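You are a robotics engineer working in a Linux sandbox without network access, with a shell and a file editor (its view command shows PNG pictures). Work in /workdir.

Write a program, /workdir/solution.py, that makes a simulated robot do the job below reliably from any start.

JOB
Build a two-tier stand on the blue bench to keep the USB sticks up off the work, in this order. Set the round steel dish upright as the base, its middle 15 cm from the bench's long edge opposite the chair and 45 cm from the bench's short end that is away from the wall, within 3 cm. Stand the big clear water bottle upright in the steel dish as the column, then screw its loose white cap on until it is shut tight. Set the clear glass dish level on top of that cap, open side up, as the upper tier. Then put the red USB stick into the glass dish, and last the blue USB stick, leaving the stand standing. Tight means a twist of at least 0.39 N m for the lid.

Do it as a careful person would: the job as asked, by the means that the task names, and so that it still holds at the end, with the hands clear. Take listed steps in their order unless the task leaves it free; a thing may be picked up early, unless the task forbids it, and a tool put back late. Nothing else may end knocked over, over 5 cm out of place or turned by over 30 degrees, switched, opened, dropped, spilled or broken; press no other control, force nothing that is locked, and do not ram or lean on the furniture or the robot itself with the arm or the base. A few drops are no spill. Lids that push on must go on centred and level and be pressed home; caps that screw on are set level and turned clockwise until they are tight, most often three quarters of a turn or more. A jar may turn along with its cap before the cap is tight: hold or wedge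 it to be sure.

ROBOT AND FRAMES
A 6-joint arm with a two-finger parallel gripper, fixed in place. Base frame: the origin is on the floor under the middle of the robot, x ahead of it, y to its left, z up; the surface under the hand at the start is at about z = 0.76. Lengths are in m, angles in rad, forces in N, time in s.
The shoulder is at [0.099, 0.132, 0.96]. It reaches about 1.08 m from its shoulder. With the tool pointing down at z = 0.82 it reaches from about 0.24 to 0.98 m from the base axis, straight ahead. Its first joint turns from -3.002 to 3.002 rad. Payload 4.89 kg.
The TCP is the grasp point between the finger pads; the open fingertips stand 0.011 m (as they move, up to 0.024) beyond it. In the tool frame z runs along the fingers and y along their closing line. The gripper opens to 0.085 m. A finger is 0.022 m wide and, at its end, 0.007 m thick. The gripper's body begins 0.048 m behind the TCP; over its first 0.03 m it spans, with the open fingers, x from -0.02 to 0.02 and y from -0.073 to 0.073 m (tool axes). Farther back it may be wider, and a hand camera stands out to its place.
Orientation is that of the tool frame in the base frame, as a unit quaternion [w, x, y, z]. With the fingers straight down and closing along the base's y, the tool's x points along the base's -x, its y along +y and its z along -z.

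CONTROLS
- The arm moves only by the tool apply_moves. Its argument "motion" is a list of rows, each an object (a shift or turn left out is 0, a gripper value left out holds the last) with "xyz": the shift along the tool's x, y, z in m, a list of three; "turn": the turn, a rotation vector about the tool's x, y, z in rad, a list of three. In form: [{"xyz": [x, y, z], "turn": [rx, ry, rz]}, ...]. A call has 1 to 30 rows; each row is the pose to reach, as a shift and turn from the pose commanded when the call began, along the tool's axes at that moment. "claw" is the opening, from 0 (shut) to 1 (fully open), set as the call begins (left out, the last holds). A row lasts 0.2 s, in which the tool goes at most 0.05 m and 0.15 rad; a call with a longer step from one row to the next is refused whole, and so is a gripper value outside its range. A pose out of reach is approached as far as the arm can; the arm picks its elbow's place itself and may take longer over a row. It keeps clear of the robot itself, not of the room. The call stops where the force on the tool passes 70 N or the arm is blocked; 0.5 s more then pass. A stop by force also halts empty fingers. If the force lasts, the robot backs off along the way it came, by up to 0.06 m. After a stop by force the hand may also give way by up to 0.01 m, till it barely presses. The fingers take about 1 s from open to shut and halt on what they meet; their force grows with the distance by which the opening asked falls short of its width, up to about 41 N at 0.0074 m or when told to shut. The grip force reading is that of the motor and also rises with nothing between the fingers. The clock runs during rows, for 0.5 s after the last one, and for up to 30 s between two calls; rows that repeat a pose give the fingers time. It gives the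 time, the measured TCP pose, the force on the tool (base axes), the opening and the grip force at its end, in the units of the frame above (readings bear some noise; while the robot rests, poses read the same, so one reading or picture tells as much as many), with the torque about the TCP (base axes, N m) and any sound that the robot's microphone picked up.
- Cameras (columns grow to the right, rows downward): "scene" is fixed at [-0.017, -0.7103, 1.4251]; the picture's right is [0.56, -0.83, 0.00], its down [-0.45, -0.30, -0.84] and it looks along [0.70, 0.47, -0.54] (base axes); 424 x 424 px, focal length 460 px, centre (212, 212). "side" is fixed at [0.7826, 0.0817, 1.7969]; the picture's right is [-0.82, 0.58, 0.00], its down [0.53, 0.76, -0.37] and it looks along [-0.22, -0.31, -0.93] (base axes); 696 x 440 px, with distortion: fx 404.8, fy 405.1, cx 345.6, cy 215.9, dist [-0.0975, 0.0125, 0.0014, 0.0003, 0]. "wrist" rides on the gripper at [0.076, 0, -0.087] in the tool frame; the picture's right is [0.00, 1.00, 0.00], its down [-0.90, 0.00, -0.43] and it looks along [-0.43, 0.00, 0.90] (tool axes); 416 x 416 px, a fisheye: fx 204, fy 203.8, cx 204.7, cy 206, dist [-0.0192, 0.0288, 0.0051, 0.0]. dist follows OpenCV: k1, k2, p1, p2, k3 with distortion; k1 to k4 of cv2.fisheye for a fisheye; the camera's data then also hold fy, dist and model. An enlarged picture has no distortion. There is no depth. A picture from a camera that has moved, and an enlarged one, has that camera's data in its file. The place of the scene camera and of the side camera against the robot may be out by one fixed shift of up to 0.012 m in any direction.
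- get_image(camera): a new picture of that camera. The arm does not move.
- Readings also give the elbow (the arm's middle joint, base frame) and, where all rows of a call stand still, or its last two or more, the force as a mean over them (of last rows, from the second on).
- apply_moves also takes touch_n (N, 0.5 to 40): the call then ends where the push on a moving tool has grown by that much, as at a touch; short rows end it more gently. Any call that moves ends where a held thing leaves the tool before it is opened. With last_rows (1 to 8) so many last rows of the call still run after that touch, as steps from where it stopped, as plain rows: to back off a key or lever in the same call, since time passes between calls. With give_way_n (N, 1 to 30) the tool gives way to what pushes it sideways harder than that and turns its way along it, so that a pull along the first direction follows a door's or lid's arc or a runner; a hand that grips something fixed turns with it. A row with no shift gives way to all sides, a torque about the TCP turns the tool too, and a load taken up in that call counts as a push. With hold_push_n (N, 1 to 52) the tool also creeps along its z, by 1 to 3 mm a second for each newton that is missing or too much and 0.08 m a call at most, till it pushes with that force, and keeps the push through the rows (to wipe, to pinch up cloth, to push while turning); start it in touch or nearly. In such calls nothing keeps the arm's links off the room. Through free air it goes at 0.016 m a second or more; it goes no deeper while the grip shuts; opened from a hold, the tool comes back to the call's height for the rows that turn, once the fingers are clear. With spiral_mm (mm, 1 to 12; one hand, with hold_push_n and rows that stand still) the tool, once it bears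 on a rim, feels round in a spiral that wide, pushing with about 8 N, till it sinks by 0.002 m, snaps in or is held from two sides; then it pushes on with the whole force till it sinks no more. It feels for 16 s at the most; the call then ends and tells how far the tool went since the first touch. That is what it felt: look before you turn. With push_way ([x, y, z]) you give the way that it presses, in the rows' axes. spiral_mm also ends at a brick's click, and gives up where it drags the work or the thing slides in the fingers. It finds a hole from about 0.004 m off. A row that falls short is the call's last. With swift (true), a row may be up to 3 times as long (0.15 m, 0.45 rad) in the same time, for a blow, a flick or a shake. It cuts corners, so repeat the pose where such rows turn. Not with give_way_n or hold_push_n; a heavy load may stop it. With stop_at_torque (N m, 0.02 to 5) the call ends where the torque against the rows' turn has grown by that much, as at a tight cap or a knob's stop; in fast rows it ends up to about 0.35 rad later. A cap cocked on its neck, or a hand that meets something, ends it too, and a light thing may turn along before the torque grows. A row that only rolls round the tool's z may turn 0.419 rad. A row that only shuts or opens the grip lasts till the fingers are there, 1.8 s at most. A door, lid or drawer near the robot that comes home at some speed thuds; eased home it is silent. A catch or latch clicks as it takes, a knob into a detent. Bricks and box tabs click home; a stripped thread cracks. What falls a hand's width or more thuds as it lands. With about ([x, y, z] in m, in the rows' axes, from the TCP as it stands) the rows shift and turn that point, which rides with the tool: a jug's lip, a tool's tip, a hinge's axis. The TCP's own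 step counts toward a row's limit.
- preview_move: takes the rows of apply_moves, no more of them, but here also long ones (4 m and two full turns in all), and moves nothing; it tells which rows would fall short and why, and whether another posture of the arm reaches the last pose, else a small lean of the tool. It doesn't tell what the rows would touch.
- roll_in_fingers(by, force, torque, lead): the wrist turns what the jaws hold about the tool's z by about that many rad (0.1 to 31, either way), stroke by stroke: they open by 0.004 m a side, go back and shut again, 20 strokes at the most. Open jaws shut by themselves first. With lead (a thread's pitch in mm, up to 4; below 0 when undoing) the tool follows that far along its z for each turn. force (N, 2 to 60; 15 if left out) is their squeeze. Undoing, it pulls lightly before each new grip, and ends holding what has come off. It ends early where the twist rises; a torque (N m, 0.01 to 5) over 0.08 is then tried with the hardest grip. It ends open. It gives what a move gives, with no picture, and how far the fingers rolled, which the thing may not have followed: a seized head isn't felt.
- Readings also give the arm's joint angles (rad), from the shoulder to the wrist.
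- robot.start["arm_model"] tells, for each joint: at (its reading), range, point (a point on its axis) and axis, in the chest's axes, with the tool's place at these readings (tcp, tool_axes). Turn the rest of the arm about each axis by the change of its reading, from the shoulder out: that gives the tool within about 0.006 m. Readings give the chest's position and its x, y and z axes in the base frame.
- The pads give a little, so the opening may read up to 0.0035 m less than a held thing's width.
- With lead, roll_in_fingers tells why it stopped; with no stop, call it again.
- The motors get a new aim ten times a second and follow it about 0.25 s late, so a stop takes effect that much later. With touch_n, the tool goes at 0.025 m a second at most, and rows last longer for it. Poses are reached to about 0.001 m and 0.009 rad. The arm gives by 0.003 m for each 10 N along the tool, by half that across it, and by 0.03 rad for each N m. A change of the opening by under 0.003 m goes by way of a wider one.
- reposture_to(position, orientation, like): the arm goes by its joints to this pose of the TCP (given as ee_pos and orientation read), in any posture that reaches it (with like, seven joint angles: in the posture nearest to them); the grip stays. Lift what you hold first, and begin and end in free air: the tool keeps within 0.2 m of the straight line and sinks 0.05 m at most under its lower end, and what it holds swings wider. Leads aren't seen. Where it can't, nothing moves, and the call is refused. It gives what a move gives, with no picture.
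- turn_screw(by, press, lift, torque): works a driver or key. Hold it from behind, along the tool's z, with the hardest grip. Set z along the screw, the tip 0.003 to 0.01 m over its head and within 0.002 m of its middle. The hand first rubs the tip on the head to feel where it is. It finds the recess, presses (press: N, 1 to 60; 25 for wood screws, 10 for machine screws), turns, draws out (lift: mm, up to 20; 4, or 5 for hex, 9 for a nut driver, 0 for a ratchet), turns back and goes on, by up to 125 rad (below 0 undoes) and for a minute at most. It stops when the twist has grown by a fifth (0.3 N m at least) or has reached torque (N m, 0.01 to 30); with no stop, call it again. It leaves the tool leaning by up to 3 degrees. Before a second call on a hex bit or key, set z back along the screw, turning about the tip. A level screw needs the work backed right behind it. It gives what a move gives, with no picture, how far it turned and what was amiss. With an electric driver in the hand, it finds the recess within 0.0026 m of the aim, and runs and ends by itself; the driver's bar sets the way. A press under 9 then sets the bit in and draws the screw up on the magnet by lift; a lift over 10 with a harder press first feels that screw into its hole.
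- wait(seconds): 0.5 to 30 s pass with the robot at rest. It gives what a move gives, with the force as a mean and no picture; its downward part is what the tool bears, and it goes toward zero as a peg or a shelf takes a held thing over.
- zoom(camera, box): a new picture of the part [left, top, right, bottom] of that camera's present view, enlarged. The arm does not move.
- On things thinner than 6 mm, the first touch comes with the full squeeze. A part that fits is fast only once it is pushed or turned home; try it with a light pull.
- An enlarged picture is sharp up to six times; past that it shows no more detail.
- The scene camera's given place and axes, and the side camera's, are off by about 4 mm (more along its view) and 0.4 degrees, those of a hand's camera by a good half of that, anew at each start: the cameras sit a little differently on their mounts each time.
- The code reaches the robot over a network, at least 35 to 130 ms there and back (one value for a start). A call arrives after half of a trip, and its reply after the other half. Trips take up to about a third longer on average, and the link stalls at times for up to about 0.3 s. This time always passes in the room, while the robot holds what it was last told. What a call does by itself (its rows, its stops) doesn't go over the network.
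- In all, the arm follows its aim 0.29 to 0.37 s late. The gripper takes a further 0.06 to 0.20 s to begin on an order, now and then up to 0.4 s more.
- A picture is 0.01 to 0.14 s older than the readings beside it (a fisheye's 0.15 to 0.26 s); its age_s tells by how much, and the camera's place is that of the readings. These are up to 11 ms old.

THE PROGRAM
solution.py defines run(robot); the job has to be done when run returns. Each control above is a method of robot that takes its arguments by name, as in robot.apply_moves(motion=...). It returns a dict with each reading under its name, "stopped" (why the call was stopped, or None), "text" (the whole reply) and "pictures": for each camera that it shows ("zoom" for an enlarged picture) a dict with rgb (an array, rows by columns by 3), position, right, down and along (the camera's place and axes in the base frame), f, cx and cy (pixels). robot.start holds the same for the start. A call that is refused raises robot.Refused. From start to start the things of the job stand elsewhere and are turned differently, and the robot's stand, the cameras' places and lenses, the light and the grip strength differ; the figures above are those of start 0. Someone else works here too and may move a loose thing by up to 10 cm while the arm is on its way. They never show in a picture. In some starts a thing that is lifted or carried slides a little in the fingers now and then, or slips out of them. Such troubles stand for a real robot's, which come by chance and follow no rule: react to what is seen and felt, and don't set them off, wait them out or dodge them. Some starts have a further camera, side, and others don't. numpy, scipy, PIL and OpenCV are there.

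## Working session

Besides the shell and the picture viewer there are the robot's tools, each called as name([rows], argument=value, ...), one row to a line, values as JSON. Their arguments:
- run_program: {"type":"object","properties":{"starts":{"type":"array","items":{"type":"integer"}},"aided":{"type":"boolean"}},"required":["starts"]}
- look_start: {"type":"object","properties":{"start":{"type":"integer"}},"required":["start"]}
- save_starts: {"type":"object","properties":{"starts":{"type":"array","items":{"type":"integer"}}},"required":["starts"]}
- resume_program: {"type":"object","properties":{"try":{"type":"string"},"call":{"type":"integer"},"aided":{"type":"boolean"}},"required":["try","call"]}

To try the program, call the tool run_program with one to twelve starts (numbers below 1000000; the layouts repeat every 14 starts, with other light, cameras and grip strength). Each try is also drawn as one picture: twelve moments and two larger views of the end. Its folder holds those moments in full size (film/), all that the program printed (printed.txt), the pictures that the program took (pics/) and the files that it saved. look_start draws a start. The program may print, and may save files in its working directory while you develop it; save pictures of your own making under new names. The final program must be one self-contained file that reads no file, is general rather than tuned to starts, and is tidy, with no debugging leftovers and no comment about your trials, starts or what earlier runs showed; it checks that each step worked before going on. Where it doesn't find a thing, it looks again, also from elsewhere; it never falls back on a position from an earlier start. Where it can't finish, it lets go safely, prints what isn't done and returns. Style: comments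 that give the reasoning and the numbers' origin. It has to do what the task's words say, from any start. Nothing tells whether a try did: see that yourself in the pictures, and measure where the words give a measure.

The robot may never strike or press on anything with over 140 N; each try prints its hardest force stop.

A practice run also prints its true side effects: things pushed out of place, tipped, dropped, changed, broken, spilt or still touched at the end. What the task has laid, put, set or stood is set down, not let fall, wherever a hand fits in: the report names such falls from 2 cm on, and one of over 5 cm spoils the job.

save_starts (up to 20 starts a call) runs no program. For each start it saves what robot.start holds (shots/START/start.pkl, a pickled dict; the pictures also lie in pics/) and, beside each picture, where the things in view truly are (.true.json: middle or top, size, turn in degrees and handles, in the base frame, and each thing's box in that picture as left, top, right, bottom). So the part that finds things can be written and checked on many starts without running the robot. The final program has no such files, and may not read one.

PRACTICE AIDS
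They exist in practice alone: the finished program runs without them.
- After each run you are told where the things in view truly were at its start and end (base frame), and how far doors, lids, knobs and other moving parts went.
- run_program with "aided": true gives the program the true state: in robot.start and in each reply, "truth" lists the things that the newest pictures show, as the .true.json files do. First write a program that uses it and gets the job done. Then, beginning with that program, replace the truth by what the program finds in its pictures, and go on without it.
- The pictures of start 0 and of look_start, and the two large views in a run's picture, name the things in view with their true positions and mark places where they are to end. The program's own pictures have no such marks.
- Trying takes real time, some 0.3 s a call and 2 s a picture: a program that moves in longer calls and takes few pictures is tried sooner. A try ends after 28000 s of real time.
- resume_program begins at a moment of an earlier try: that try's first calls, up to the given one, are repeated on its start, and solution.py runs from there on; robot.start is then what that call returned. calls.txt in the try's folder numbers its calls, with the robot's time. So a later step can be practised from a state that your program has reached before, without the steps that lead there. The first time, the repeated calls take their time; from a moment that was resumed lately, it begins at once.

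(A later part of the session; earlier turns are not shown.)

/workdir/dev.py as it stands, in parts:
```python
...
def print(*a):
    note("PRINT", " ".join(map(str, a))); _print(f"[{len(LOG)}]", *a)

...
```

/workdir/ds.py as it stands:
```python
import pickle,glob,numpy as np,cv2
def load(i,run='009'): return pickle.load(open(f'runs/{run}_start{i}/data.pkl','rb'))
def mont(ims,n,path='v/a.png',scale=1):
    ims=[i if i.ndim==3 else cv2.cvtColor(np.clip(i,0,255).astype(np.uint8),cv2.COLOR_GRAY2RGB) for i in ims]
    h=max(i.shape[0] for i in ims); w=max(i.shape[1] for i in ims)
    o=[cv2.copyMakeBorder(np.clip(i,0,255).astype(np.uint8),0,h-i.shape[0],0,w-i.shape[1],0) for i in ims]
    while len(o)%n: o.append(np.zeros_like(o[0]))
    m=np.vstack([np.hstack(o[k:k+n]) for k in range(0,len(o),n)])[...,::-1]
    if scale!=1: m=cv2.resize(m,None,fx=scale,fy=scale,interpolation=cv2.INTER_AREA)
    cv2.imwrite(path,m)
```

View /workdir/runs/010_start0/film.png

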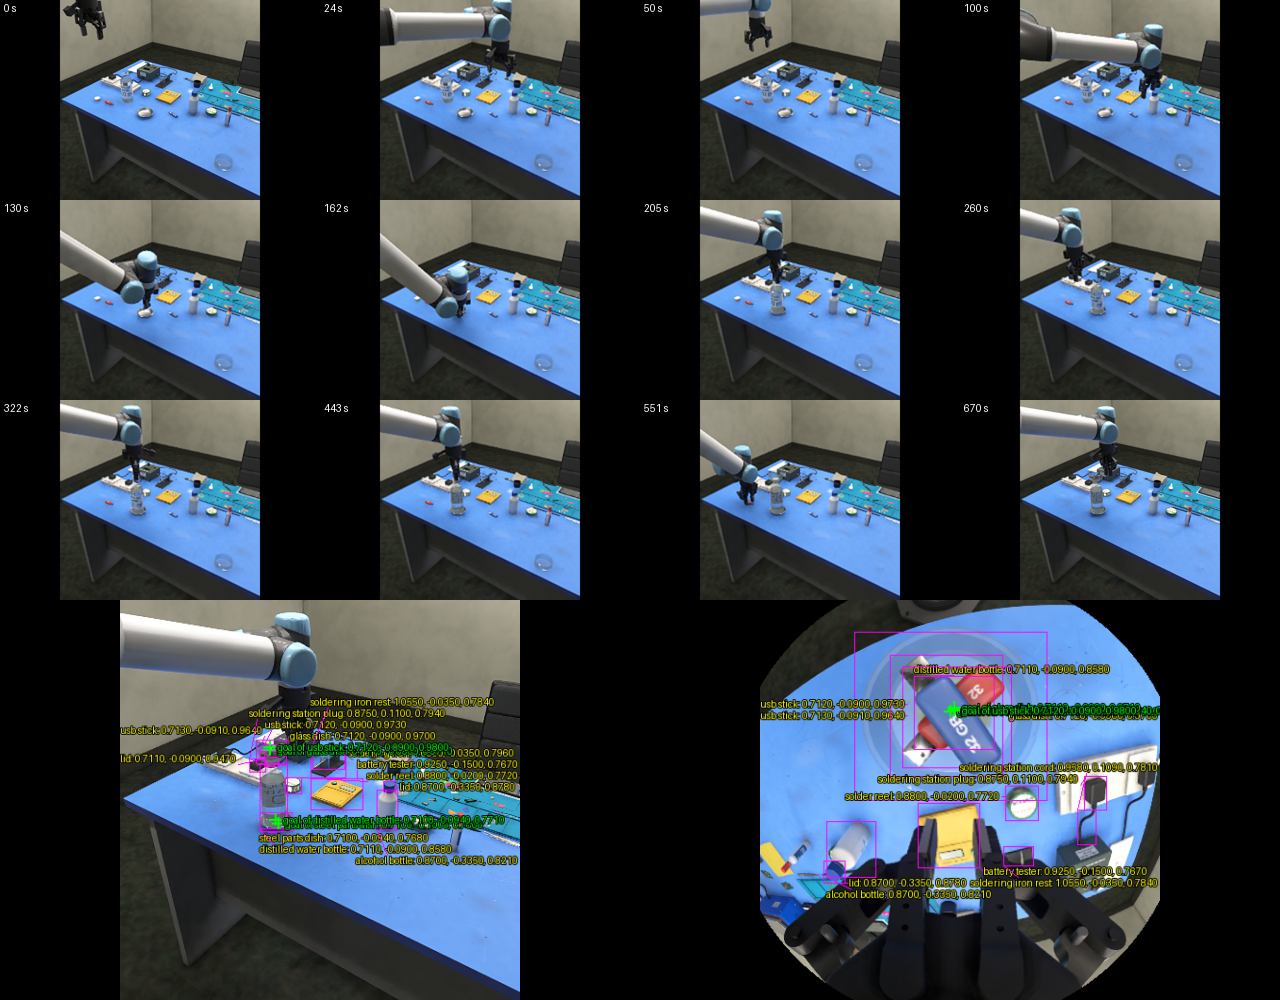

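```bash
cd /workdir; cat > lg.py <<'E'
import pickle,sys,numpy as np,cv2
from ds import mont
from scipy.spatial.transform import Rotation
np.set_printoptions(linewidth=200,precision=4,suppress=True)
def L(run): return pickle.load(open(f'runs/{run}/log.pkl','rb'))
def pic(e): return list(e['pictures'].values())[0]
def RR(e):
    w,x,y,z=e['orientation']; return Rotation.from_quat([x,y,z,w]).as_matrix()
def tru(e,name):
    return [t for t in e.get('truth',[]) if t['name']==name and (name!='lid' or abs(t['size'][0]-.032)<.002 and t['size'][2]<.018)]
def line(k,e,names=()):
    kw={a:b for a,b in e['kw'].items() if a!='motion'}
    s=f"{k+1} {e['call'][:5]} {len(e['kw'].get('motion',[]))} {kw} t{e.get('t')} p{e.get('ee_pos')} F{e.get('force')} M{e.get('ft_torque')} w{e.get('width')} {(e.get('stopped') or '')[:50]}"
    for n in names:
        for t in tru(e,n): s+=f" |{n[:3]} {t['centre']} {t['yaw']} {t['tilt']}"
    return s.replace(', ',',')
if __name__=='__main__':
    D=L(sys.argv[1])['log']
    if sys.argv[2]=='pics':
        ims=[]
        for k in map(int,sys.argv[3:]):
            while not D[k-1].get('pictures'): k-=1
            im=pic(D[k-1])['rgb'].copy(); cv2.putText(im,str(k),(5,20),0,.6,(255,255,0),2); ims.append(im)
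        mont(ims,4)
    else:
        N={'L':'lid','B':'distilled water bottle','S':'steel parts dish','G':'glass dish','U':'usb stick'}
        for k in range(int(sys.argv[2])-1,int(sys.argv[3])): print(line(k,D[k],[N[c] for c in (sys.argv[4] if len(sys.argv)>4 else '')]))
E
python lg.py 010_start0 pics 136 182 184 250 344 395 445 443; python lg.py 010_start0 243 266 LB;  python lg.py 010_start0 275 281 LB; python lg.py 010_start0 297 301 LB
```

```text
243 apply 30 {'hold_push_n': 20,'stop_at_torque': 0.13,'about': [np.float64(0.0015266487032175586),0,0]} t336.3 p[0.7093,-0.0968,0.9651] F[0.0,-0.2,1.3] M[-0.05,0.02,-0.02] w0.0316 stopped in row 26: the torque grew by the amount a |lid [0.71,-0.096,0.948] 33.0 0 |dis [0.71,-0.096,0.858] -103.0 0
244 apply 1 {'claw': 0.5882352941176471} t337.7 p[0.71,-0.0961,0.965] F[-0.3,0.5,0.1] M[0.03,0.01,-0.01] w0.0504  |lid [0.71,-0.096,0.948] 33.0 0 |dis [0.71,-0.096,0.858] -103.0 0
245 apply 7 {} t339.9 p[0.7094,-0.0966,0.995] F[-0.5,-0.3,0.0] M[0.01,0.0,0.0] w0.0504  |lid [0.71,-0.096,0.948] 33.0 0 |dis [0.71,-0.096,0.858] -103.0 0
246 apply 1 {} t341.0 p[0.7094,-0.0967,1.0083] F[-0.3,-0.5,0.1] M[0.0,0.05,0.01] w0.0504  |lid [0.71,-0.096,0.948] 33.0 0 |dis [0.71,-0.096,0.858] -103.0 0
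247 apply 8 {} t343.4 p[0.6918,-0.1693,1.0083] F[0.2,0.4,0.8] M[0.0,-0.01,-0.03] w0.0504  |lid [0.71,-0.096,0.948] 33.0 0 |dis [0.71,-0.096,0.858] -103.0 0
248 apply 6 {} t345.4 p[0.6907,-0.1695,0.9484] F[0.2,0.2,-0.3] M[-0.02,0.02,0.01] w0.0504  |lid [0.71,-0.096,0.948] 33.0 0 |dis [0.71,-0.096,0.858] -103.0 0
249 apply 1 {} t346.4 p[0.6907,-0.1695,0.9485] F[0.4,0.2,-0.4] M[0.02,-0.01,0.01] w0.0504  |lid [0.71,-0.096,0.948] 33.0 0 |dis [0.71,-0.096,0.858] -103.0 0
250 zoom 0 {'camera': 'wrist','box': [104,9,306,211]} tNone pNone FNone MNone wNone  |lid [0.71,-0.096,0.948] 33.0 0 |dis [0.71,-0.096,0.858] -103.0 0
251 apply 1 {'claw': 0.2588235294117647} t348.1 p[0.6907,-0.1695,0.9485] F[0.0,-0.2,-0.1] M[-0.03,0.02,0.0] w0.0225  |lid [0.71,-0.096,0.948] 33.0 0 |dis [0.71,-0.096,0.858] -103.0 0
252 apply 6 {} t350.2 p[0.6906,-0.1696,1.0186] F[-0.2,-0.1,-0.2] M[-0.01,0.01,0.01] w0.0225  |lid [0.71,-0.096,0.948] 33.0 0 |dis [0.71,-0.096,0.858] -103.0 0
253 apply 27 {} t356.4 p[0.7108,-0.0947,1.0186] F[0.2,1.0,-0.1] M[0.01,-0.02,0.03] w0.0225  |lid [0.71,-0.096,0.948] 33.0 0 |dis [0.71,-0.096,0.858] -103.0 0
254 apply 1 {} t357.3 p[0.7108,-0.0962,0.9986] F[-0.8,0.5,0.4] M[0.03,-0.01,0.02] w0.0225  |lid [0.71,-0.096,0.948] 33.0 0 |dis [0.71,-0.096,0.858] -103.0 0
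255 apply 3 {'touch_n': 4} t358.7 p[0.7115,-0.0954,0.9879] F[0.0,0.2,-0.4] M[0.0,0.04,-0.02] w0.0225  |lid [0.71,-0.096,0.948] 33.0 0 |dis [0.71,-0.096,0.858] -103.0 0
256 apply 1 {'touch_n': 4} t359.7 p[0.7116,-0.0953,0.9871] F[0.2,0.4,-1.0] M[-0.03,-0.01,-0.01] w0.0225  |lid [0.71,-0.096,0.948] 33.0 0 |dis [0.71,-0.096,0.858] -103.0 0
257 apply 1 {'touch_n': 4} t360.7 p[0.7116,-0.0953,0.9871] F[0.0,-0.6,0.3] M[0.03,0.01,0.04] w0.0225  |lid [0.71,-0.096,0.948] 33.0 0 |dis [0.71,-0.096,0.858] -103.0 0
258 apply 1 {'touch_n': 4} t361.6 p[0.7114,-0.0968,0.9878] F[0.7,-0.1,-0.1] M[0.0,-0.03,-0.02] w0.0225  |lid [0.71,-0.096,0.948] 33.0 0 |dis [0.71,-0.096,0.858] -103.0 0
259 apply 1 {'touch_n': 4} t362.6 p[0.7105,-0.0959,0.9878] F[-0.2,-0.2,0.7] M[0.03,-0.04,0.0] w0.0225  |lid [0.71,-0.096,0.948] 33.0 0 |dis [0.71,-0.096,0.858] -103.0 0
260 apply 1 {'touch_n': 4} t363.6 p[0.7115,-0.0952,0.9869] F[-0.5,-0.1,0.7] M[-0.01,0.03,0.03] w0.0225  |lid [0.71,-0.096,0.948] 33.0 0 |dis [0.71,-0.096,0.858] -103.0 0
261 apply 20 {'touch_n': 2.5} t366.3 p[0.711,-0.096,0.9794] F[-0.6,-0.2,0.2] M[0.02,-0.02,0.02] w0.0225 stopped in row 11: the force on the tool changed b |lid [0.71,-0.096,0.948] 33.0 0 |dis [0.71,-0.096,0.858] -103.0 0
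262 apply 8 {'hold_push_n': 52} t369.4 p[0.7131,-0.097,0.9734] F[-0.7,-0.6,40.9] M[-0.02,-0.08,0.01] w0.0305  |lid [0.711,-0.096,0.947] 33.0 0 |dis [0.711,-0.096,0.858] -102.0 0
263 apply 1 {} t371.1 p[0.713,-0.0968,0.9741] F[-0.8,0.1,46.1] M[-0.01,-0.08,0.01] w0.0278  |lid [0.711,-0.096,0.947] 33.0 0 |dis [0.711,-0.096,0.858] -102.0 0
264 apply 1 {} t373.0 p[0.7132,-0.097,0.9736] F[-1.5,0.0,49.7] M[-0.07,-0.03,-0.02] w0.0287  |lid [0.711,-0.096,0.947] 33.0 0 |dis [0.711,-0.096,0.858] -102.0 0
265 apply 4 {} t374.6 p[0.7132,-0.0975,0.9736] F[-1.1,-0.5,47.8] M[-0.12,0.02,0.32] w0.0286  |lid [0.711,-0.096,0.947] 26.0 0 |dis [0.711,-0.096,0.858] -103.0 0
266 apply 4 {} t376.2 p[0.7134,-0.0975,0.9736] F[0.9,-2.1,47.5] M[-0.16,0.06,0.34] w0.0286  |lid [0.71,-0.096,0.947] 26.0 0 |dis [0.71,-0.096,0.858] -104.0 0
275 apply 2 {} t390.7 p[0.7113,-0.0972,0.9754] F[-1.3,-4.0,24.8] M[0.0,0.12,0.08] w0.0255  |lid [0.71,-0.088,0.948] 4.0 1 |dis [0.708,-0.089,0.858] -125.0 1
276 apply 2 {} t392.0 p[0.7109,-0.0973,0.976] F[-1.1,-1.2,10.8] M[-0.02,0.02,0.02] w0.0238  |lid [0.709,-0.088,0.948] 4.0 1 |dis [0.708,-0.089,0.858] -125.0 1
277 apply 2 {} t393.2 p[0.711,-0.0966,0.977] F[-0.1,-1.1,5.9] M[-0.01,0.06,0.05] w0.0232  |lid [0.708,-0.088,0.948] 4.0 1 |dis [0.708,-0.089,0.858] -125.0 1
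278 apply 2 {} t394.4 p[0.7118,-0.0971,0.9786] F[-0.4,-0.4,2.2] M[0.01,0.03,-0.01] w0.0323 stopped in row 2: the held thing left the tool; th |lid [0.71,-0.089,0.948] 4.0 1 |dis [0.708,-0.09,0.858] -125.0 1
279 apply 7 {} t395.2 p[0.7119,-0.0972,0.9795] F[-1.3,-0.3,1.0] M[0.05,-0.02,-0.01] w0.0219 stopped in row 1: the held thing left the tool; th |lid [0.71,-0.089,0.948] 4.0 1 |dis [0.709,-0.09,0.858] -125.0 1
280 apply 7 {} t397.4 p[0.7115,-0.0974,0.9982] F[-0.5,0.8,0.1] M[0.03,0.01,-0.02] w0.0214  |lid [0.707,-0.091,0.947] 4.0 0 |dis [0.707,-0.091,0.858] -125.0 0
281 apply 1 {'claw': 0.47058823529411764} t398.8 p[0.7116,-0.0974,0.9982] F[-0.2,-0.2,0.2] M[-0.04,0.0,0.02] w0.0407  |lid [0.707,-0.091,0.947] 4.0 0 |dis [0.707,-0.091,0.858] -125.0 0
297 apply 21 {'touch_n': 2.5} t424.1 p[0.7083,-0.0909,0.9794] F[0.3,-0.4,1.2] M[-0.02,0.04,0.03] w0.0217 stopped in row 12: the force on the tool changed b |lid [0.707,-0.091,0.947] 4.0 0 |dis [0.707,-0.091,0.858] -125.0 0
298 apply 8 {'hold_push_n': 52} t426.5 p[0.7096,-0.0909,0.9783] F[-3.9,2.6,51.9] M[0.13,0.25,0.01] w0.0237  |lid [0.709,-0.091,0.947] 4.0 0 |dis [0.708,-0.091,0.858] -125.0 1
299 apply 1 {} t427.4 p[0.7096,-0.091,0.9782] F[-4.4,2.5,53.4] M[0.12,0.26,-0.01] w0.0238  |lid [0.709,-0.091,0.947] 4.0 0 |dis [0.708,-0.091,0.858] -125.0 1
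300 apply 1 {} t428.4 p[0.71,-0.0909,0.9782] F[-5.8,1.5,57.6] M[0.08,0.32,0.06] w0.0238  |lid [0.71,-0.091,0.947] 4.0 1 |dis [0.709,-0.091,0.858] -125.0 1
301 apply 4 {} t430.0 p[0.7107,-0.0906,0.9785] F[-2.3,3.5,58.1] M[0.06,0.17,0.38] w0.0244  |lid [0.711,-0.091,0.947] -6.0 0 |dis [0.71,-0.091,0.858] -133.0 0
```

View /workdir/v/a.png

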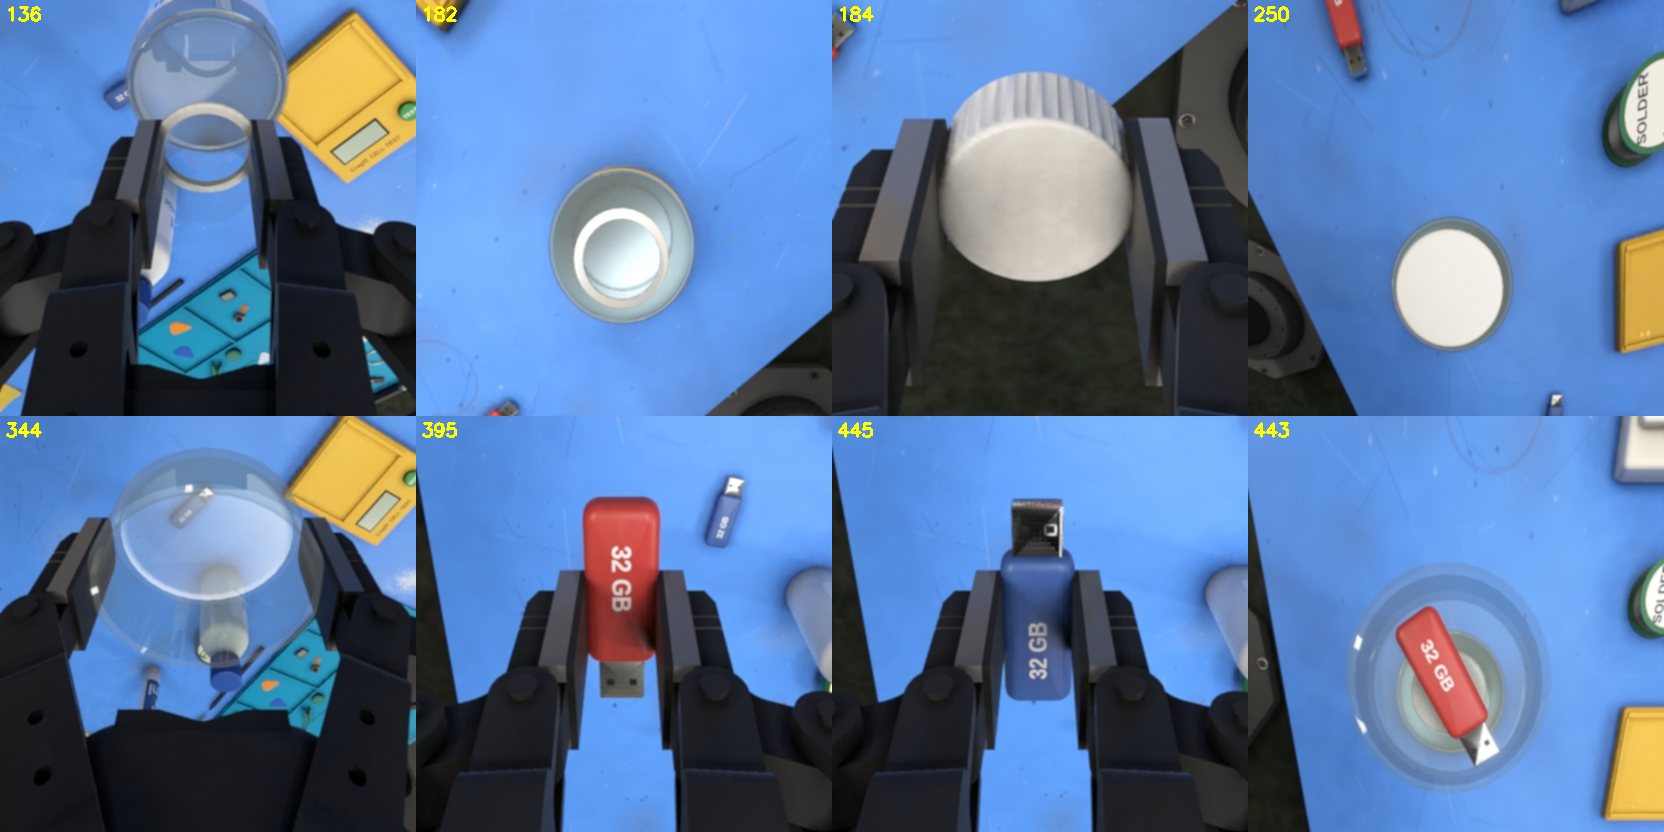

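```bash
cd /workdir; cat > t9.py <<'E'
from lg import *
import solution as S
D=L('010_start0')['log']
# commanded vs measured
prev=None
for k in list(range(164,177))+list(range(185,243)):
    e=D[k]
    if e['call']!='apply_moves': continue
    if prev is not None:
        m=e['kw']['motion'][-1]; c=RR(prev)@np.array(m.get('xyz',[0,0,0])); d=np.array(e['ee_pos'])-prev['ee_pos']
        ct=RR(prev)@np.array(m.get('turn',[0,0,0])); dt=Rotation.from_matrix(RR(e)@RR(prev).T).as_rotvec()
        print(k+1,len(e['kw']['motion']),np.round(c*1e3,1),np.round((d-c)*1e3,1),np.round(ct*1e3,1),np.round((dt-ct)*1e3,1),np.round((np.array(e['joint angles'])-prev['joint angles'])*1e3), 'S' if e['stopped'] else '')
    prev=e
E
python t9.py | head -48
```

```text
166 1 [-0.3 -0.2 -0.1] [ 0.2  0.2 -0.2] [-1.6  1.2  5.2] [-3.5  5.2  3.6] [  1.   2.   0.  -5. -10.   4.  -5.] 
167 1 [-0.2 -0.2  0.2] [-0.3 -0.2  0.2] [ 3.5 -5.2 -3.6] [ 3.2 -2.4  3.6] [-1. -4.  0.  9. 14. -4. -4.] 
168 1 [ 0.3  0.2 -0.2] [-0.4 -0.3  0.2] [-3.2  2.4 -3.6] [ 3.2 -2.4 -5.2] [ 0.  0.  0.  0.  0. -2.  9.] 
169 1 [ 0.4  0.3 -0.2] [0.3 0.3 0.4] [-3.2  2.4  5.2] [-1.9  4.  -5.2] [  1.   4.   0.  -9. -14.   6.   3.] 
170 1 [-0.3 -0.3 -0.4] [ 0.3  0.5 -0.9] [ 2.  -4.   5.2] [-8.4 -1.1  3.6] [ 4.  2.  0.  2.  8.  8. -7.] 
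171 9 [ -0.3  -0.5 -44.1] [-0.5 -0.4  0.5] [ 8.4  1.1 -3.6] [-1.2 -1.6  3.6] [ -4.  66.   0.  33. 103.  -8.  -3.] 
172 1 [ 0.5  0.4 -0.5] [-0.3 -0.  -0.8] [ 1.2  1.6 -3.6] [ 4.   2.  -5.2] [-1.  3.  0. -3. -5. -7.  7.] 
173 1 [0.3 0.  0.8] [-0.3  0.1  0.4] [-4.  -2.   5.2] [2.8 0.4 2. ] [ 0. -1.  0.  0. -2.  1. -9.] 
174 1 [ 0.3 -0.1 -0.4] [0.4 0.5 0.6] [-2.8 -0.4 -2. ] [2.8 0.4 2. ] [ 0.  1.  0. -4. -1.  0.  2.] 
175 1 [-0.4 -0.5 -0.6] [-0.4  0.1 -0.3] [-2.8 -0.4 -2. ] [-2.4 -3.2  3.6] [ 3.  0.  0.  5. 10.  7.  2.] 
176 1 [ 0.4 -0.1  0.3] [ 0.2 -0.8 -0.3] [ 2.4  3.2 -3.6] [-2.4 -3.2 -5.2] [-2.  0.  0.  0.  0.  0.  7.] 
177 1 [0. 0. 0.] [ 0.  -0.2  0. ] [0. 0. 0.] [ 4.   1.9 -2.8] [-3.  0.  0. -1. -5. -5. -2.] 
186 1 [0.2 0.6 0.1] [  37.7 -262.8  212.3] [-1.6 -1.2 -0. ] [    4.8     2.  -2606. ] [ -403.  -213.     0.  -294.  -504.     4. -4081.] 
187 1 [ 0.2 -0.7 -0. ] [ 0.4 -0.4  0.1] [ 0.8  1.8 -0. ] [6. 4. 0.] [ -4.   4.   0.  -8. -13.  -6.  -1.] 
188 1 [-0.4  0.4 -0.1] [-0.5 -0.8 -0.1] [-6. -4. -0.] [-0.8 -1.8 -0. ] [ 2. -4.  0.  8. 13.  6.  0.] 
189 1 [0.5 0.8 0.1] [ 0.4 -0.3 -0.1] [ 0.8  1.8 -0. ] [-0.8 -1.8  0. ] [ 0.  2.  0. -1. -2.  0.  1.] 
190 1 [-0.4  0.3  0.1] [-0.1  0.7 -0.2] [ 0.8  1.8 -0. ] [-5.9  6.7 -0. ] [ 5.  2.  0. -6. -7.  7.  4.] 
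191 8 [  0.1  -0.7 -16.4] [0.2 0.2 0.2] [ 5.9 -6.7 -0. ] [-0.8 -1.8  0. ] [-3.  9.  0. 32. 45. -7. -4.] 
192 1 [-0.2 -0.2 -0.2] [0.1 0.1 0.2] [ 0.8  1.8 -0. ] [6. 4. 0.] [ -4.   3.   0.  -5. -10.  -6.  -1.] 
193 1 [-0.1 -0.1 -0.2] [-0.4 -0.2  0.2] [-6. -4. -0.] [-0.8 -1.8 -0. ] [ 2. -3.  0.  7. 12.  6.  1.] 
194 1 [ 0.4  0.2 -0.2] [-0.5 -0.1  0.1] [ 0.8  1.8 -0. ] [-0.8 -1.8  0. ] [ 0.  0.  0.  0. -2.  0.  0.] 
195 1 [ 0.5  0.1 -0.1] [ 0.5  0.2 -1. ] [ 0.8  1.8 -0. ] [-0.8 -1.8  0. ] [2. 1. 0. 0. 2. 0. 0.] 
196 1 [-0.5 -0.2  1. ] [0.4 0.1 0.1] [ 0.8  1.8 -0. ] [-0.8 -1.8  0. ] [ 0.  0.  0. -2. -2.  0.  0.] 
197 1 [-0.4 -0.1 -0.1] [-0.3 -0.4 -0. ] [ 0.8  1.8 -0. ] [-0.8 -1.8  0. ] [-2. -1.  0.  2.  0.  0.  0.] 
198 1 [0.3 0.4 0. ] [-0.4 -0.4 -0. ] [ 0.8  1.8 -0. ] [6. 4. 0.] [ -2.   1.   0.  -6. -10.  -6.  -3.] 
199 1 [0.4 0.4 0. ] [ 0.   0.8 -0.1] [-6. -4. -0.] [-0.8 -1.8 -0. ] [ 4. -1.  0.  6. 10.  6.  5.] 
200 1 [-0.  -0.8  0.1] [-0.3 -0.7 -0. ] [ 0.8  1.8 -0. ] [-0.8 -1.8  0. ] [-2.  0.  0.  0.  0.  0. -3.] 
201 1 [0.3 0.7 0. ] [ 0.1  1.1 -0. ] [ 0.8  1.8 -0. ] [-0.8 -1.8  0. ] [2. 0. 0. 0. 0. 0. 3.] 
202 1 [-0.1 -1.1  0. ] [ 0.3 -1.  -0.2] [ 0.8  1.8 -0. ] [ 1.2  8.2 -0.8] [ -2.   5.   0. -11. -14.   1.  -3.] 
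203 24 [ -0.3   1.  -24. ] [ 0.4 -0.9 19.9] [-1.2 -7.9  0.7] [0.4 6.  0. ] [ 0.  3.  0.  7. 11. -1.  0.] S
204 1 [-0.1  1.5  4.3] [-0.3  0.4  0.1] [-0.4 -6.3 -0. ] [-1.5 -3.7  0. ] [  2. -10.   0.   5.   8.  -2.   3.] 
205 1 [ 0.3 -0.4 -0.1] [-0.3  0.4  0.2] [ 1.5  3.7 -0. ] [-1.5 -3.7  0. ] [0. 0. 0. 0. 0. 0. 0.] 
206 1 [ 0.3 -0.4 -0.2] [-0.5 -1.   0.1] [ 1.5  3.7 -0. ] [ 1.2  8.2 -0. ] [ -2.   7.   0. -12. -19.   2.  -2.] 
207 1 [ 0.5  1.  -0.1] [0.6 0.5 0.2] [-1.2 -8.2 -0. ] [-2.3 -5.5  0. ] [ 3. -5.  0. 11. 19. -2.  2.] 
208 1 [-0.6 -0.5 -0.2] [-0.  -0.1  0.1] [ 2.3  5.5 -0. ] [7.1 1.4 0. ] [ -5.   1.   0.  -4. -10.  -5.  -3.] 
209 1 [ 0.   0.1 -0.1] [0.1 0.1 0.1] [-7.1 -1.4 -0. ] [-7.4  3.   0. ] [ 5.  0.  0.  0.  2. 12.  5.] 
210 1 [-0.1 -0.1 -0.1] [-0.  -0.2 -0.9] [ 7.4 -3.  -0. ] [ 4.5  0.3 -0. ] [ -3.   0.   0.   2.   1. -12.  -5.] 
211 1 [0.  0.2 0.9] [0.9 0.6 0.2] [-4.5 -0.3 -0. ] [-2.3 -5.5 -0. ] [ 2. -1.  0.  2.  7.  5.  3.] 
212 1 [-0.9 -0.6 -0.2] [-0.7 -0.3 -0.1] [ 2.3  5.5 -0. ] [ 0.4  6.3 -0. ] [  0.   3.   0.  -9. -17.   2.  -2.] 
213 1 [0.7 0.3 0.1] [0.2 0.1 0.2] [-0.4 -6.3 -0. ] [ 4.5  0.3 -0. ] [-2. -2.  0.  5.  7. -7. -1.] 
214 1 [-0.2 -0.1 -0.2] [0.1 0.2 0.2] [-4.5 -0.3 -0. ] [-2.3 -5.5 -0. ] [ 2. -3.  0.  5. 10.  5.  1.] 
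215 1 [-0.1 -0.2 -0.2] [0.2 0.2 0.2] [ 2.3  5.5 -0. ] [-7.4  3.   1.8] [ 3.  3.  0. -7. -8.  7.  4.] 
216 24 [ -0.2  -0.2 -24. ] [-0.2 -0.  19.6] [ 7.1 -2.9 -1.8] [-6.3  4.8  1.8] [-2.  4.  0.  9. 10.  0.  0.] S
217 1 [-0.5  0.   4.2] [-0.6 -0.7 -0.2] [ 6.6 -4.9 -1.8] [5.2 2.2 1.8] [ -5.  -5.   0.  -3. -10. -12.  -7.] 
218 1 [0.6 0.7 0.2] [ 0.3  0.1 -0.1] [-5.2 -2.2 -1.8] [4.5 0.3 1.8] [ 2.  1.  0. -4.  0.  0.  2.] 
219 1 [-0.3 -0.1  0.1] [ 0.3 -0.  -0.3] [-4.5 -0.3 -1.8] [-2.3 -5.5 -8.9] [ 2. -3.  0.  9. 12.  7. 10.] 
220 1 [-0.3  0.   0.3] [-0.2  0.9  0.9] [2.3 5.5 8.9] [ 3.7 -1.5  1.9] [ -2.   0.   0.  -7. -12.  -6. -10.] 
221 1 [ 0.2 -0.9 -0.9] [-0.3 -0.6 -0.1] [-3.7  1.5 -1.8] [-7.4  3.   1.8] [ 3.  2.  0.  2.  3. 13.  1.] 
```

```bash
cd /workdir; cat > t9.py <<'E'
from lg import *
D=L('010_start0')['log']
T=np.diag([-1.,1,-1])
for k in list(range(164,176))+list(range(185,226)):
    e=D[k]
    if e['call']!='apply_moves': continue
    R=RR(e)
    print(k+1,np.array(e['ee_pos'])*1e3,e['orientation'],np.round(Rotation.from_matrix(R@T).as_euler('xyz',degrees=True),2),np.round(Rotation.from_matrix(R@T).as_euler('ZYX',degrees=True),2),e['joint angles'])
print(D[170]['text'])
E
python t9.py | cut -c1-190
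```

```text
165 [671.6 170.4 831.3] [0.0, 0.611, 0.792, 0.001] [  0.09   0.07 -75.3 ] [-75.3    0.07   0.09] [0.058, 0.541, 0.0, 1.724, 2.267, 1.569, 1.372]
166 [671.5 170.4 831. ] [-0.001, 0.607, 0.794, -0.003] [ -0.34  -0.12 -74.79] [-74.79  -0.12  -0.34] [0.059, 0.543, 0.0, 1.719, 2.257, 1.573, 1.367]
167 [671.  170.  831.4] [0.0, 0.607, 0.794, 0.002] [  0.18   0.14 -74.79] [-74.79   0.14   0.18] [0.058, 0.539, 0.0, 1.728, 2.271, 1.569, 1.363]
168 [670.9 169.9 831.4] [0.0, 0.611, 0.792, 0.002] [  0.18   0.14 -75.3 ] [-75.3    0.14   0.18] [0.058, 0.539, 0.0, 1.728, 2.271, 1.567, 1.372]
169 [671.6 170.5 831.6] [-0.001, 0.611, 0.792, -0.002] [ -0.25  -0.05 -75.3 ] [-75.3   -0.05  -0.25] [0.059, 0.543, 0.0, 1.719, 2.257, 1.573, 1.375]
170 [671.6 170.7 830.3] [0.003, 0.607, 0.794, -0.003] [ -0.06  -0.48 -74.79] [-74.79  -0.48  -0.06] [0.063, 0.545, 0.0, 1.721, 2.265, 1.581, 1.368]
171 [670.8 169.8 786.7] [0.001, 0.607, 0.794, 0.0] [  0.07  -0.09 -74.79] [-74.79  -0.09   0.07] [0.059, 0.611, 0.0, 1.754, 2.368, 1.573, 1.365]
172 [671.  170.2 785.4] [-0.002, 0.611, 0.792, 0.001] [ -0.05   0.25 -75.3 ] [-75.3    0.25  -0.05] [0.058, 0.614, 0.0, 1.751, 2.363, 1.566, 1.372]
173 [671.  170.3 786.6] [-0.001, 0.608, 0.794, 0.001] [  0.02   0.16 -74.89] [-74.89   0.16   0.02] [0.058, 0.613, 0.0, 1.751, 2.361, 1.567, 1.363]
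174 [671.7 170.7 786.8] [-0.001, 0.608, 0.794, 0.001] [  0.02   0.16 -74.89] [-74.89   0.16   0.02] [0.058, 0.614, 0.0, 1.747, 2.36, 1.567, 1.365]
175 [670.9 170.3 785.9] [0.002, 0.607, 0.794, 0.0] [  0.14  -0.18 -74.79] [-74.79  -0.18   0.14] [0.061, 0.614, 0.0, 1.752, 2.37, 1.574, 1.367]
176 [671.5 169.4 785.9] [0.002, 0.611, 0.792, 0.0] [  0.14  -0.18 -75.3 ] [-75.3   -0.18   0.14] [0.059, 0.614, 0.0, 1.752, 2.37, 1.574, 1.374]
186 [709.4 -93.  998.3] [0.0, 0.925, -0.381, 0.001] [ -0.04   0.11 135.23] [135.23   0.11  -0.04] [-0.347, 0.401, 0.0, 1.457, 1.861, 1.573, -2.709]
187 [710.  -94.1 998.4] [-0.002, 0.925, -0.381, -0.003] [ -0.08  -0.4  135.23] [135.23  -0.4   -0.08] [-0.351, 0.405, 0.0, 1.449, 1.848, 1.567, -2.71]
188 [709.1 -94.5 998.2] [0.0, 0.925, -0.381, 0.001] [ -0.04   0.11 135.23] [135.23   0.11  -0.04] [-0.349, 0.401, 0.0, 1.457, 1.861, 1.573, -2.71]
189 [710.  -94.  998.2] [0.0, 0.925, -0.381, 0.001] [ -0.04   0.11 135.23] [135.23   0.11  -0.04] [-0.349, 0.403, 0.0, 1.456, 1.859, 1.573, -2.709]
190 [709.5 -93.  998.1] [0.004, 0.925, -0.381, -0.002] [  0.51  -0.04 135.23] [135.23  -0.04   0.51] [-0.344, 0.405, 0.0, 1.45, 1.852, 1.58, -2.705]
191 [709.8 -93.5 981.9] [0.0, 0.925, -0.381, 0.001] [ -0.04   0.11 135.23] [135.23   0.11  -0.04] [-0.347, 0.414, 0.0, 1.482, 1.897, 1.573, -2.709]
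192 [709.7 -93.6 981.9] [-0.002, 0.925, -0.381, -0.003] [ -0.08  -0.4  135.23] [135.23  -0.4   -0.08] [-0.351, 0.417, 0.0, 1.477, 1.887, 1.567, -2.71]
193 [709.2 -93.9 981.9] [0.0, 0.925, -0.381, 0.001] [ -0.04   0.11 135.23] [135.23   0.11  -0.04] [-0.349, 0.414, 0.0, 1.484, 1.899, 1.573, -2.709]
194 [709.1 -93.8 981.8] [0.0, 0.925, -0.381, 0.001] [ -0.04   0.11 135.23] [135.23   0.11  -0.04] [-0.349, 0.414, 0.0, 1.484, 1.897, 1.573, -2.709]
195 [710.1 -93.5 980.7] [0.0, 0.925, -0.381, 0.001] [ -0.04   0.11 135.23] [135.23   0.11  -0.04] [-0.347, 0.415, 0.0, 1.484, 1.899, 1.573, -2.709]
196 [710.  -93.6 981.8] [0.0, 0.925, -0.381, 0.001] [ -0.04   0.11 135.23] [135.23   0.11  -0.04] [-0.347, 0.415, 0.0, 1.482, 1.897, 1.573, -2.709]
197 [709.3 -94.1 981.7] [0.0, 0.925, -0.381, 0.001] [ -0.04   0.11 135.23] [135.23   0.11  -0.04] [-0.349, 0.414, 0.0, 1.484, 1.897, 1.573, -2.709]
198 [709.2 -94.1 981.7] [-0.002, 0.925, -0.381, -0.003] [ -0.08  -0.4  135.23] [135.23  -0.4   -0.08] [-0.351, 0.415, 0.0, 1.478, 1.887, 1.567, -2.712]
199 [709.6 -92.9 981.6] [0.0, 0.925, -0.381, 0.001] [ -0.04   0.11 135.23] [135.23   0.11  -0.04] [-0.347, 0.414, 0.0, 1.484, 1.897, 1.573, -2.707]
200 [709.3 -94.4 981.7] [0.0, 0.925, -0.381, 0.001] [ -0.04   0.11 135.23] [135.23   0.11  -0.04] [-0.349, 0.414, 0.0, 1.484, 1.897, 1.573, -2.71]
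201 [709.7 -92.6 981.7] [0.0, 0.925, -0.381, 0.001] [ -0.04   0.11 135.23] [135.23   0.11  -0.04] [-0.347, 0.414, 0.0, 1.484, 1.897, 1.573, -2.707]
202 [709.9 -94.7 981.5] [0.001, 0.924, -0.381, -0.004] [  0.28  -0.38 135.18] [135.18  -0.38   0.28] [-0.349, 0.419, 0.0, 1.473, 1.883, 1.574, -2.71]
203 [710.  -94.6 977.4] [0.001, 0.925, -0.381, -0.003] [  0.24  -0.27 135.23] [135.23  -0.27   0.24] [-0.349, 0.422, 0.0, 1.48, 1.894, 1.573, -2.71]
204 [709.6 -92.7 981.8] [0.0, 0.925, -0.381, 0.002] [ -0.09   0.21 135.23] [135.23   0.21  -0.09] [-0.347, 0.412, 0.0, 1.485, 1.902, 1.571, -2.707]
205 [709.6 -92.7 981.9] [0.0, 0.925, -0.381, 0.002] [ -0.09   0.21 135.23] [135.23   0.21  -0.09] [-0.347, 0.412, 0.0, 1.485, 1.902, 1.571, -2.707]
206 [709.4 -94.1 981.8] [0.001, 0.925, -0.381, -0.004] [  0.28  -0.38 135.23] [135.23  -0.38   0.28] [-0.349, 0.419, 0.0, 1.473, 1.883, 1.573, -2.709]
207 [710.5 -92.6 981.9] [0.0, 0.925, -0.381, 0.003] [ -0.13   0.32 135.23] [135.23   0.32  -0.13] [-0.346, 0.414, 0.0, 1.484, 1.902, 1.571, -2.707]
208 [709.9 -93.2 981.8] [-0.003, 0.925, -0.381, -0.002] [ -0.23  -0.34 135.23] [135.23  -0.34  -0.23] [-0.351, 0.415, 0.0, 1.48, 1.892, 1.566, -2.71]
209 [710.  -93.  981.8] [0.004, 0.925, -0.381, 0.0] [  0.42   0.17 135.23] [135.23   0.17   0.42] [-0.346, 0.415, 0.0, 1.48, 1.894, 1.578, -2.705]
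210 [709.9 -93.3 980.8] [-0.002, 0.925, -0.381, -0.001] [ -0.17  -0.19 135.23] [135.23  -0.19  -0.17] [-0.349, 0.415, 0.0, 1.482, 1.895, 1.566, -2.71]
211 [710.8 -92.5 981.9] [0.0, 0.925, -0.381, 0.003] [ -0.13   0.32 135.23] [135.23   0.32  -0.13] [-0.347, 0.414, 0.0, 1.484, 1.902, 1.571, -2.707]
212 [709.2 -93.4 981.6] [0.001, 0.925, -0.381, -0.003] [  0.24  -0.27 135.23] [135.23  -0.27   0.24] [-0.347, 0.417, 0.0, 1.475, 1.885, 1.573, -2.709]
213 [710.1 -93.  981.9] [-0.002, 0.925, -0.381, -0.001] [ -0.17  -0.19 135.23] [135.23  -0.19  -0.17] [-0.349, 0.415, 0.0, 1.48, 1.892, 1.566, -2.71]
214 [710.  -92.9 981.9] [0.0, 0.925, -0.381, 0.003] [ -0.13   0.32 135.23] [135.23   0.32  -0.13] [-0.347, 0.412, 0.0, 1.485, 1.902, 1.571, -2.709]
215 [710.1 -92.9 981.9] [0.004, 0.925, -0.38, 0.0] [  0.42   0.17 135.33] [135.33   0.17   0.42] [-0.344, 0.415, 0.0, 1.478, 1.894, 1.578, -2.705]
216 [709.7 -93.1 977.5] [0.004, 0.925, -0.38, -0.001] [  0.47   0.07 135.33] [135.33   0.07   0.47] [-0.346, 0.419, 0.0, 1.487, 1.904, 1.578, -2.705]
217 [708.6 -93.8 981.5] [-0.002, 0.925, -0.38, -0.002] [ -0.12  -0.3  135.33] [135.33  -0.3   -0.12] [-0.351, 0.414, 0.0, 1.484, 1.894, 1.566, -2.712]
218 [709.5 -93.  981.6] [-0.002, 0.925, -0.38, -0.001] [ -0.17  -0.19 135.33] [135.33  -0.19  -0.17] [-0.349, 0.415, 0.0, 1.48, 1.894, 1.566, -2.71]
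219 [709.5 -93.1 981.4] [0.0, 0.923, -0.385, 0.003] [ -0.13   0.32 134.72] [134.72   0.32  -0.13] [-0.347, 0.412, 0.0, 1.489, 1.906, 1.573, -2.7]
220 [709.  -92.2 982.6] [-0.002, 0.925, -0.38, 0.0] [ -0.21  -0.09 135.33] [135.33  -0.09  -0.21] [-0.349, 0.412, 0.0, 1.482, 1.894, 1.567, -2.71]
221 [708.9 -93.7 981.6] [0.004, 0.925, -0.38, 0.0] [  0.42   0.17 135.33] [135.33   0.17   0.42] [-0.346, 0.414, 0.0, 1.484, 1.897, 1.58, -2.709]
222 [709.9 -93.3 981.7] [-0.002, 0.925, -0.38, -0.001] [ -0.17  -0.19 135.33] [135.33  -0.19  -0.17] [-0.349, 0.415, 0.0, 1.48, 1.894, 1.567, -2.712]
223 [708.5 -93.  981.4] [-0.002, 0.925, -0.38, -0.001] [ -0.17  -0.19 135.33] [135.33  -0.19  -0.17] [-0.349, 0.412, 0.0, 1.485, 1.895, 1.567, -2.712]
224 [710.1 -93.3 982.2] [0.0, 0.924, -0.383, 0.003] [ -0.13   0.32 134.97] [134.97   0.32  -0.13] [-0.347, 0.412, 0.0, 1.485, 1.902, 1.573, -2.7]
225 [708.9 -92.7 981.8] [0.004, 0.925, -0.38, 0.0] [  0.42   0.17 135.33] [135.33   0.17   0.42] [-0.346, 0.414, 0.0, 1.484, 1.897, 1.58, -2.707]
226 [709.  -92.9 981.8] [-0.002, 0.925, -0.38, -0.001] [ -0.17  -0.19 135.33] [135.33  -0.19  -0.17] [-0.349, 0.414, 0.0, 1.484, 1.895, 1.567, -2.712]
t: 244.8
ee_pos: [0.6708, 0.1698, 0.7867]
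orientation: [0.001, 0.607, 0.794, 0.0]
force: [-0.5, 0.7, -0.4]
ft_torque: [-0.04, -0.01, 0.01]
width: 0.0505
grip_force: 0.0
joint angles: [0.059, 0.611, 0.0, 1.754, 2.368, 1.573, 1.365]
elbow: [0.3002, 0.025, 1.3074]
joints allow a turn about the tool's z of: [1.571, -4.363]
chest position: [0.0001, 0.0001, 0.9601]
chest axes: [[1.0, 0.0, 0.0], [0.0, 1.0, 0.0], [0.0, 0.0, 1.0]]
```

```bash
cd /workdir; cat > solution.py <<'E'
import numpy as np
from scipy.spatial.transform import Rotation
def run(robot):
    def RR(e):
        w,x,y,z=e['orientation']; return Rotation.from_quat([x,y,z,w]).as_matrix()
    o0=robot.apply_moves(motion=[{}]); R=RR(o0)
    out=open('o.txt','w')
    for key,v in (('xyz',[.0002,0,0]),('xyz',[0,.0002,0]),('xyz',[0,0,-.0002]),('turn',[.002,0,0]),('turn',[0,.002,0])):
        s=''
        for k in range(11):
            o=robot.apply_moves(motion=[{key:v}])
            d=R.T@(np.array(o['ee_pos'])-o0['ee_pos'])*1e3; r=Rotation.from_matrix(R.T@RR(o)).as_rotvec()*1e3
            s+=' (%.1f %.1f %.1f|%.0f %.0f %.0f)'%(*d,*r)
        print(key,v,s,file=out)
    out.close()
E
```

```text
(no output)
```

resume_program(try="010_start0", call=186)

```text
start 0: the program ran to its end; ended at 321 s after 56 calls; force stops 0; side effects: water bottle/cap is still touched; picture: runs/011_start0/film.png
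truly, at the start (base frame, m): steel parts dish middle [0.713, -0.139, 0.768], turned -83.0 degrees; bare bench strip top [0.69, -0.6, 0.76], turned 90.0 degrees; distilled water bottle middle [0.764, 0.024, 0.854], turned -66.0 degrees; glass dish middle [0.616, -0.594, 0.775], turned -82.0 degrees; lid middle [0.67, 0.17, 0.768], turned 90.0 degrees; usb stick middle [0.682, 0.089, 0.764], turned -91.0 degrees; usb stick middle [0.79, -0.262, 0.764], turned 78.0 degrees
truly, at the end (base frame, m): steel parts dish middle [0.71, -0.095, 0.768], turned -83.0 degrees; bare bench strip top [0.69, -0.6, 0.76], turned 90.0 degrees; distilled water bottle middle [0.71, -0.093, 0.858], turned -81.0 degrees; glass dish middle [0.616, -0.594, 0.775], turned -82.0 degrees; lid middle [0.711, -0.097, 0.983], turned -60.0 degrees; usb stick middle [0.682, 0.089, 0.764], turned -91.0 degrees; usb stick middle [0.79, -0.262, 0.764], turned 78.0 degrees; solder reel middle [0.88, -0.02, 0.772], turned 90.0 degrees; lid middle [0.87, -0.335, 0.878], turned 100.0 degrees; battery tester middle [0.925, -0.15, 0.767], turned 90.0 degrees; soldering station plug middle [0.875, 0.11, 0.794], turned 90.0 degrees; battery test button middle [0.959, -0.119, 0.775], slid to -0.0 (shut 0.0, open 0.002); alcohol bottle middle [0.87, -0.335, 0.821], turned 100.0 degrees; soldering station cord middle [0.958, 0.109, 0.781]; soldering iron rest middle [1.055, -0.035, 0.784], turned 90.0 degrees; charging pad plug middle [0.875, 0.25, 0.794], turned 90.0 degrees
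truly, parts that move: soldering station dial turns from 0 (shut) to 240 (open) degrees: 0 at the start, 0 to 0 on the way, 0 at the end; battery test button slides from 0 (shut) to 2 (open) mm: -0 at the start, -0 to -0 on the way, -0 at the end; straight tweezers leg turns from 0 (shut) to 2 (open) degrees: -0 at the start, -0 to -0 on the way, -0 at the end
```

```bash
cd /workdir; cat runs/011*/o.txt
```

```text
xyz [0.0002, 0, 0]  (0.7 0.3 0.5|0 0 0) (0.7 0.3 0.4|0 0 0) (0.7 0.3 0.5|0 0 0) (0.7 0.3 0.5|0 0 0) (0.7 0.3 0.5|0 0 0) (1.8 0.4 0.4|0 0 0) (1.8 0.4 0.4|0 0 0) (1.8 0.4 0.4|0 0 0) (1.8 0.4 0.4|0 0 0) (1.8 0.4 0.4|0 0 0) (2.8 0.5 0.4|0 0 0)
xyz [0, 0.0002, 0]  (2.8 0.5 0.4|0 0 0) (2.7 0.4 0.4|0 0 0) (2.7 0.4 0.4|0 0 0) (2.8 1.6 0.5|0 0 0) (2.8 1.4 0.5|0 0 0) (2.8 1.4 0.5|0 0 0) (2.8 1.4 0.5|0 0 0) (2.5 2.4 0.4|0 0 0) (2.5 2.4 0.5|0 0 0) (2.5 2.4 0.4|0 0 0) (2.5 2.4 0.4|0 0 0)
xyz [0, 0, -0.0002]  (2.5 2.4 0.4|0 0 0) (2.5 2.4 0.4|0 0 0) (2.5 2.4 0.4|0 0 0) (2.5 2.4 0.4|0 0 0) (2.5 2.4 0.4|0 0 0) (2.5 2.3 -0.5|0 0 0) (2.5 2.3 -0.4|0 0 0) (2.5 2.3 -0.4|0 0 0) (2.5 2.3 -0.4|0 0 0) (2.3 2.6 -1.4|0 0 0) (2.3 2.6 -1.3|0 0 0)
turn [0.002, 0, 0]  (2.3 2.6 -1.3|0 0 0) (2.3 2.6 -1.3|0 0 0) (2.3 2.6 -1.3|0 0 0) (2.3 2.6 -1.3|0 0 0) (2.3 2.6 -1.3|0 0 0) (2.3 2.8 -1.3|10 2 -9) (2.3 2.7 -1.3|10 2 -9) (2.3 2.7 -1.3|10 2 -9) (2.3 2.7 -1.3|10 2 -9) (2.6 2.2 -1.3|17 -5 -8) (2.6 2.2 -1.4|17 -5 -8)
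turn [0, 0.002, 0]  (2.6 2.2 -1.4|17 -5 -8) (2.5 2.2 -1.4|17 4 -8) (2.5 2.2 -1.4|15 5 -8) (2.5 2.2 -1.4|15 5 -8) (2.5 2.2 -1.4|15 5 -8) (2.5 2.2 -1.4|15 5 -8) (2.3 2.2 -1.4|14 12 -8) (2.4 2.1 -1.4|14 12 -8) (2.5 2.2 -1.4|14 12 -8) (2.4 2.1 -1.4|14 12 -8) (2.5 2.2 -1.4|14 12 -8)
```

```bash
cd /workdir; cat > solution.py <<'E'
import numpy as np
from scipy.spatial.transform import Rotation
def run(robot):
    def RR(e):
        w,x,y,z=e['orientation']; return Rotation.from_quat([x,y,z,w]).as_matrix()
    o0=robot.apply_moves(motion=[{'xyz':[0,0,-.02]}]); R=RR(o0)
    out=open('o.txt','w')
    def f(o):
        d=R.T@(np.array(o['ee_pos'])-o0['ee_pos'])*1e3; r=Rotation.from_matrix(R.T@RR(o)).as_rotvec()*1e3
        return ' (%.1f %.1f %.1f|%.0f %.0f %.0f)'%(*d,*r)
    for v in ([.0002,0,0],[0,.0002,0],[.00014,.00014,0]):
        s=''
        for k in range(12):
            s+=f(robot.apply_moves(motion=[{'xyz':[v[0],v[1],.0033*(-1)**(k+1)]}]))
        print(v,s,file=out)
    s=''
    for k in range(12):
        robot.apply_moves(motion=[{'xyz':[0,0,-.01],'turn':[0.001,0,0.03]},{'turn':[0.002,0,0]}])
        s+=f(robot.apply_moves(motion=[{}]))
    print(s,file=out)
    out.close()
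E
```

```text
(no output)
```

resume_program(try="010_start0", call=186)

```text
start 0: the program ran to its end; ended at 328 s after 61 calls; force stops 0; side effects: water bottle/cap is still touched; picture: runs/012_start0/film.png
truly, at the start (base frame, m): steel parts dish middle [0.713, -0.139, 0.768], turned -83.0 degrees; bare bench strip top [0.69, -0.6, 0.76], turned 90.0 degrees; distilled water bottle middle [0.764, 0.024, 0.854], turned -66.0 degrees; glass dish middle [0.616, -0.594, 0.775], turned -82.0 degrees; lid middle [0.67, 0.17, 0.768], turned 90.0 degrees; usb stick middle [0.682, 0.089, 0.764], turned -91.0 degrees; usb stick middle [0.79, -0.262, 0.764], turned 78.0 degrees
truly, at the end (base frame, m): steel parts dish middle [0.71, -0.095, 0.768], turned -83.0 degrees; bare bench strip top [0.69, -0.6, 0.76], turned 90.0 degrees; distilled water bottle middle [0.71, -0.093, 0.858], turned -81.0 degrees; glass dish middle [0.616, -0.594, 0.775], turned -82.0 degrees; lid middle [0.711, -0.099, 1.0], turned -60.0 degrees; usb stick middle [0.682, 0.089, 0.764], turned -91.0 degrees; usb stick middle [0.79, -0.262, 0.764], turned 78.0 degrees; solder reel middle [0.88, -0.02, 0.772], turned 90.0 degrees; lid middle [0.87, -0.335, 0.878], turned 100.0 degrees; battery tester middle [0.925, -0.15, 0.767], turned 90.0 degrees; soldering station plug middle [0.875, 0.11, 0.794], turned 90.0 degrees; battery test button middle [0.959, -0.119, 0.775], slid to -0.0 (shut 0.0, open 0.002); alcohol bottle middle [0.87, -0.335, 0.821], turned 100.0 degrees; soldering station cord middle [0.958, 0.109, 0.781]; soldering iron rest middle [1.055, -0.035, 0.784], turned 90.0 degrees; soldering iron middle [1.055, -0.035, 0.796], turned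 90.0 degrees
truly, parts that move: battery test button slides from 0 (shut) to 2 (open) mm: -0 at the start, -0 to -0 on the way, -0 at the end
```

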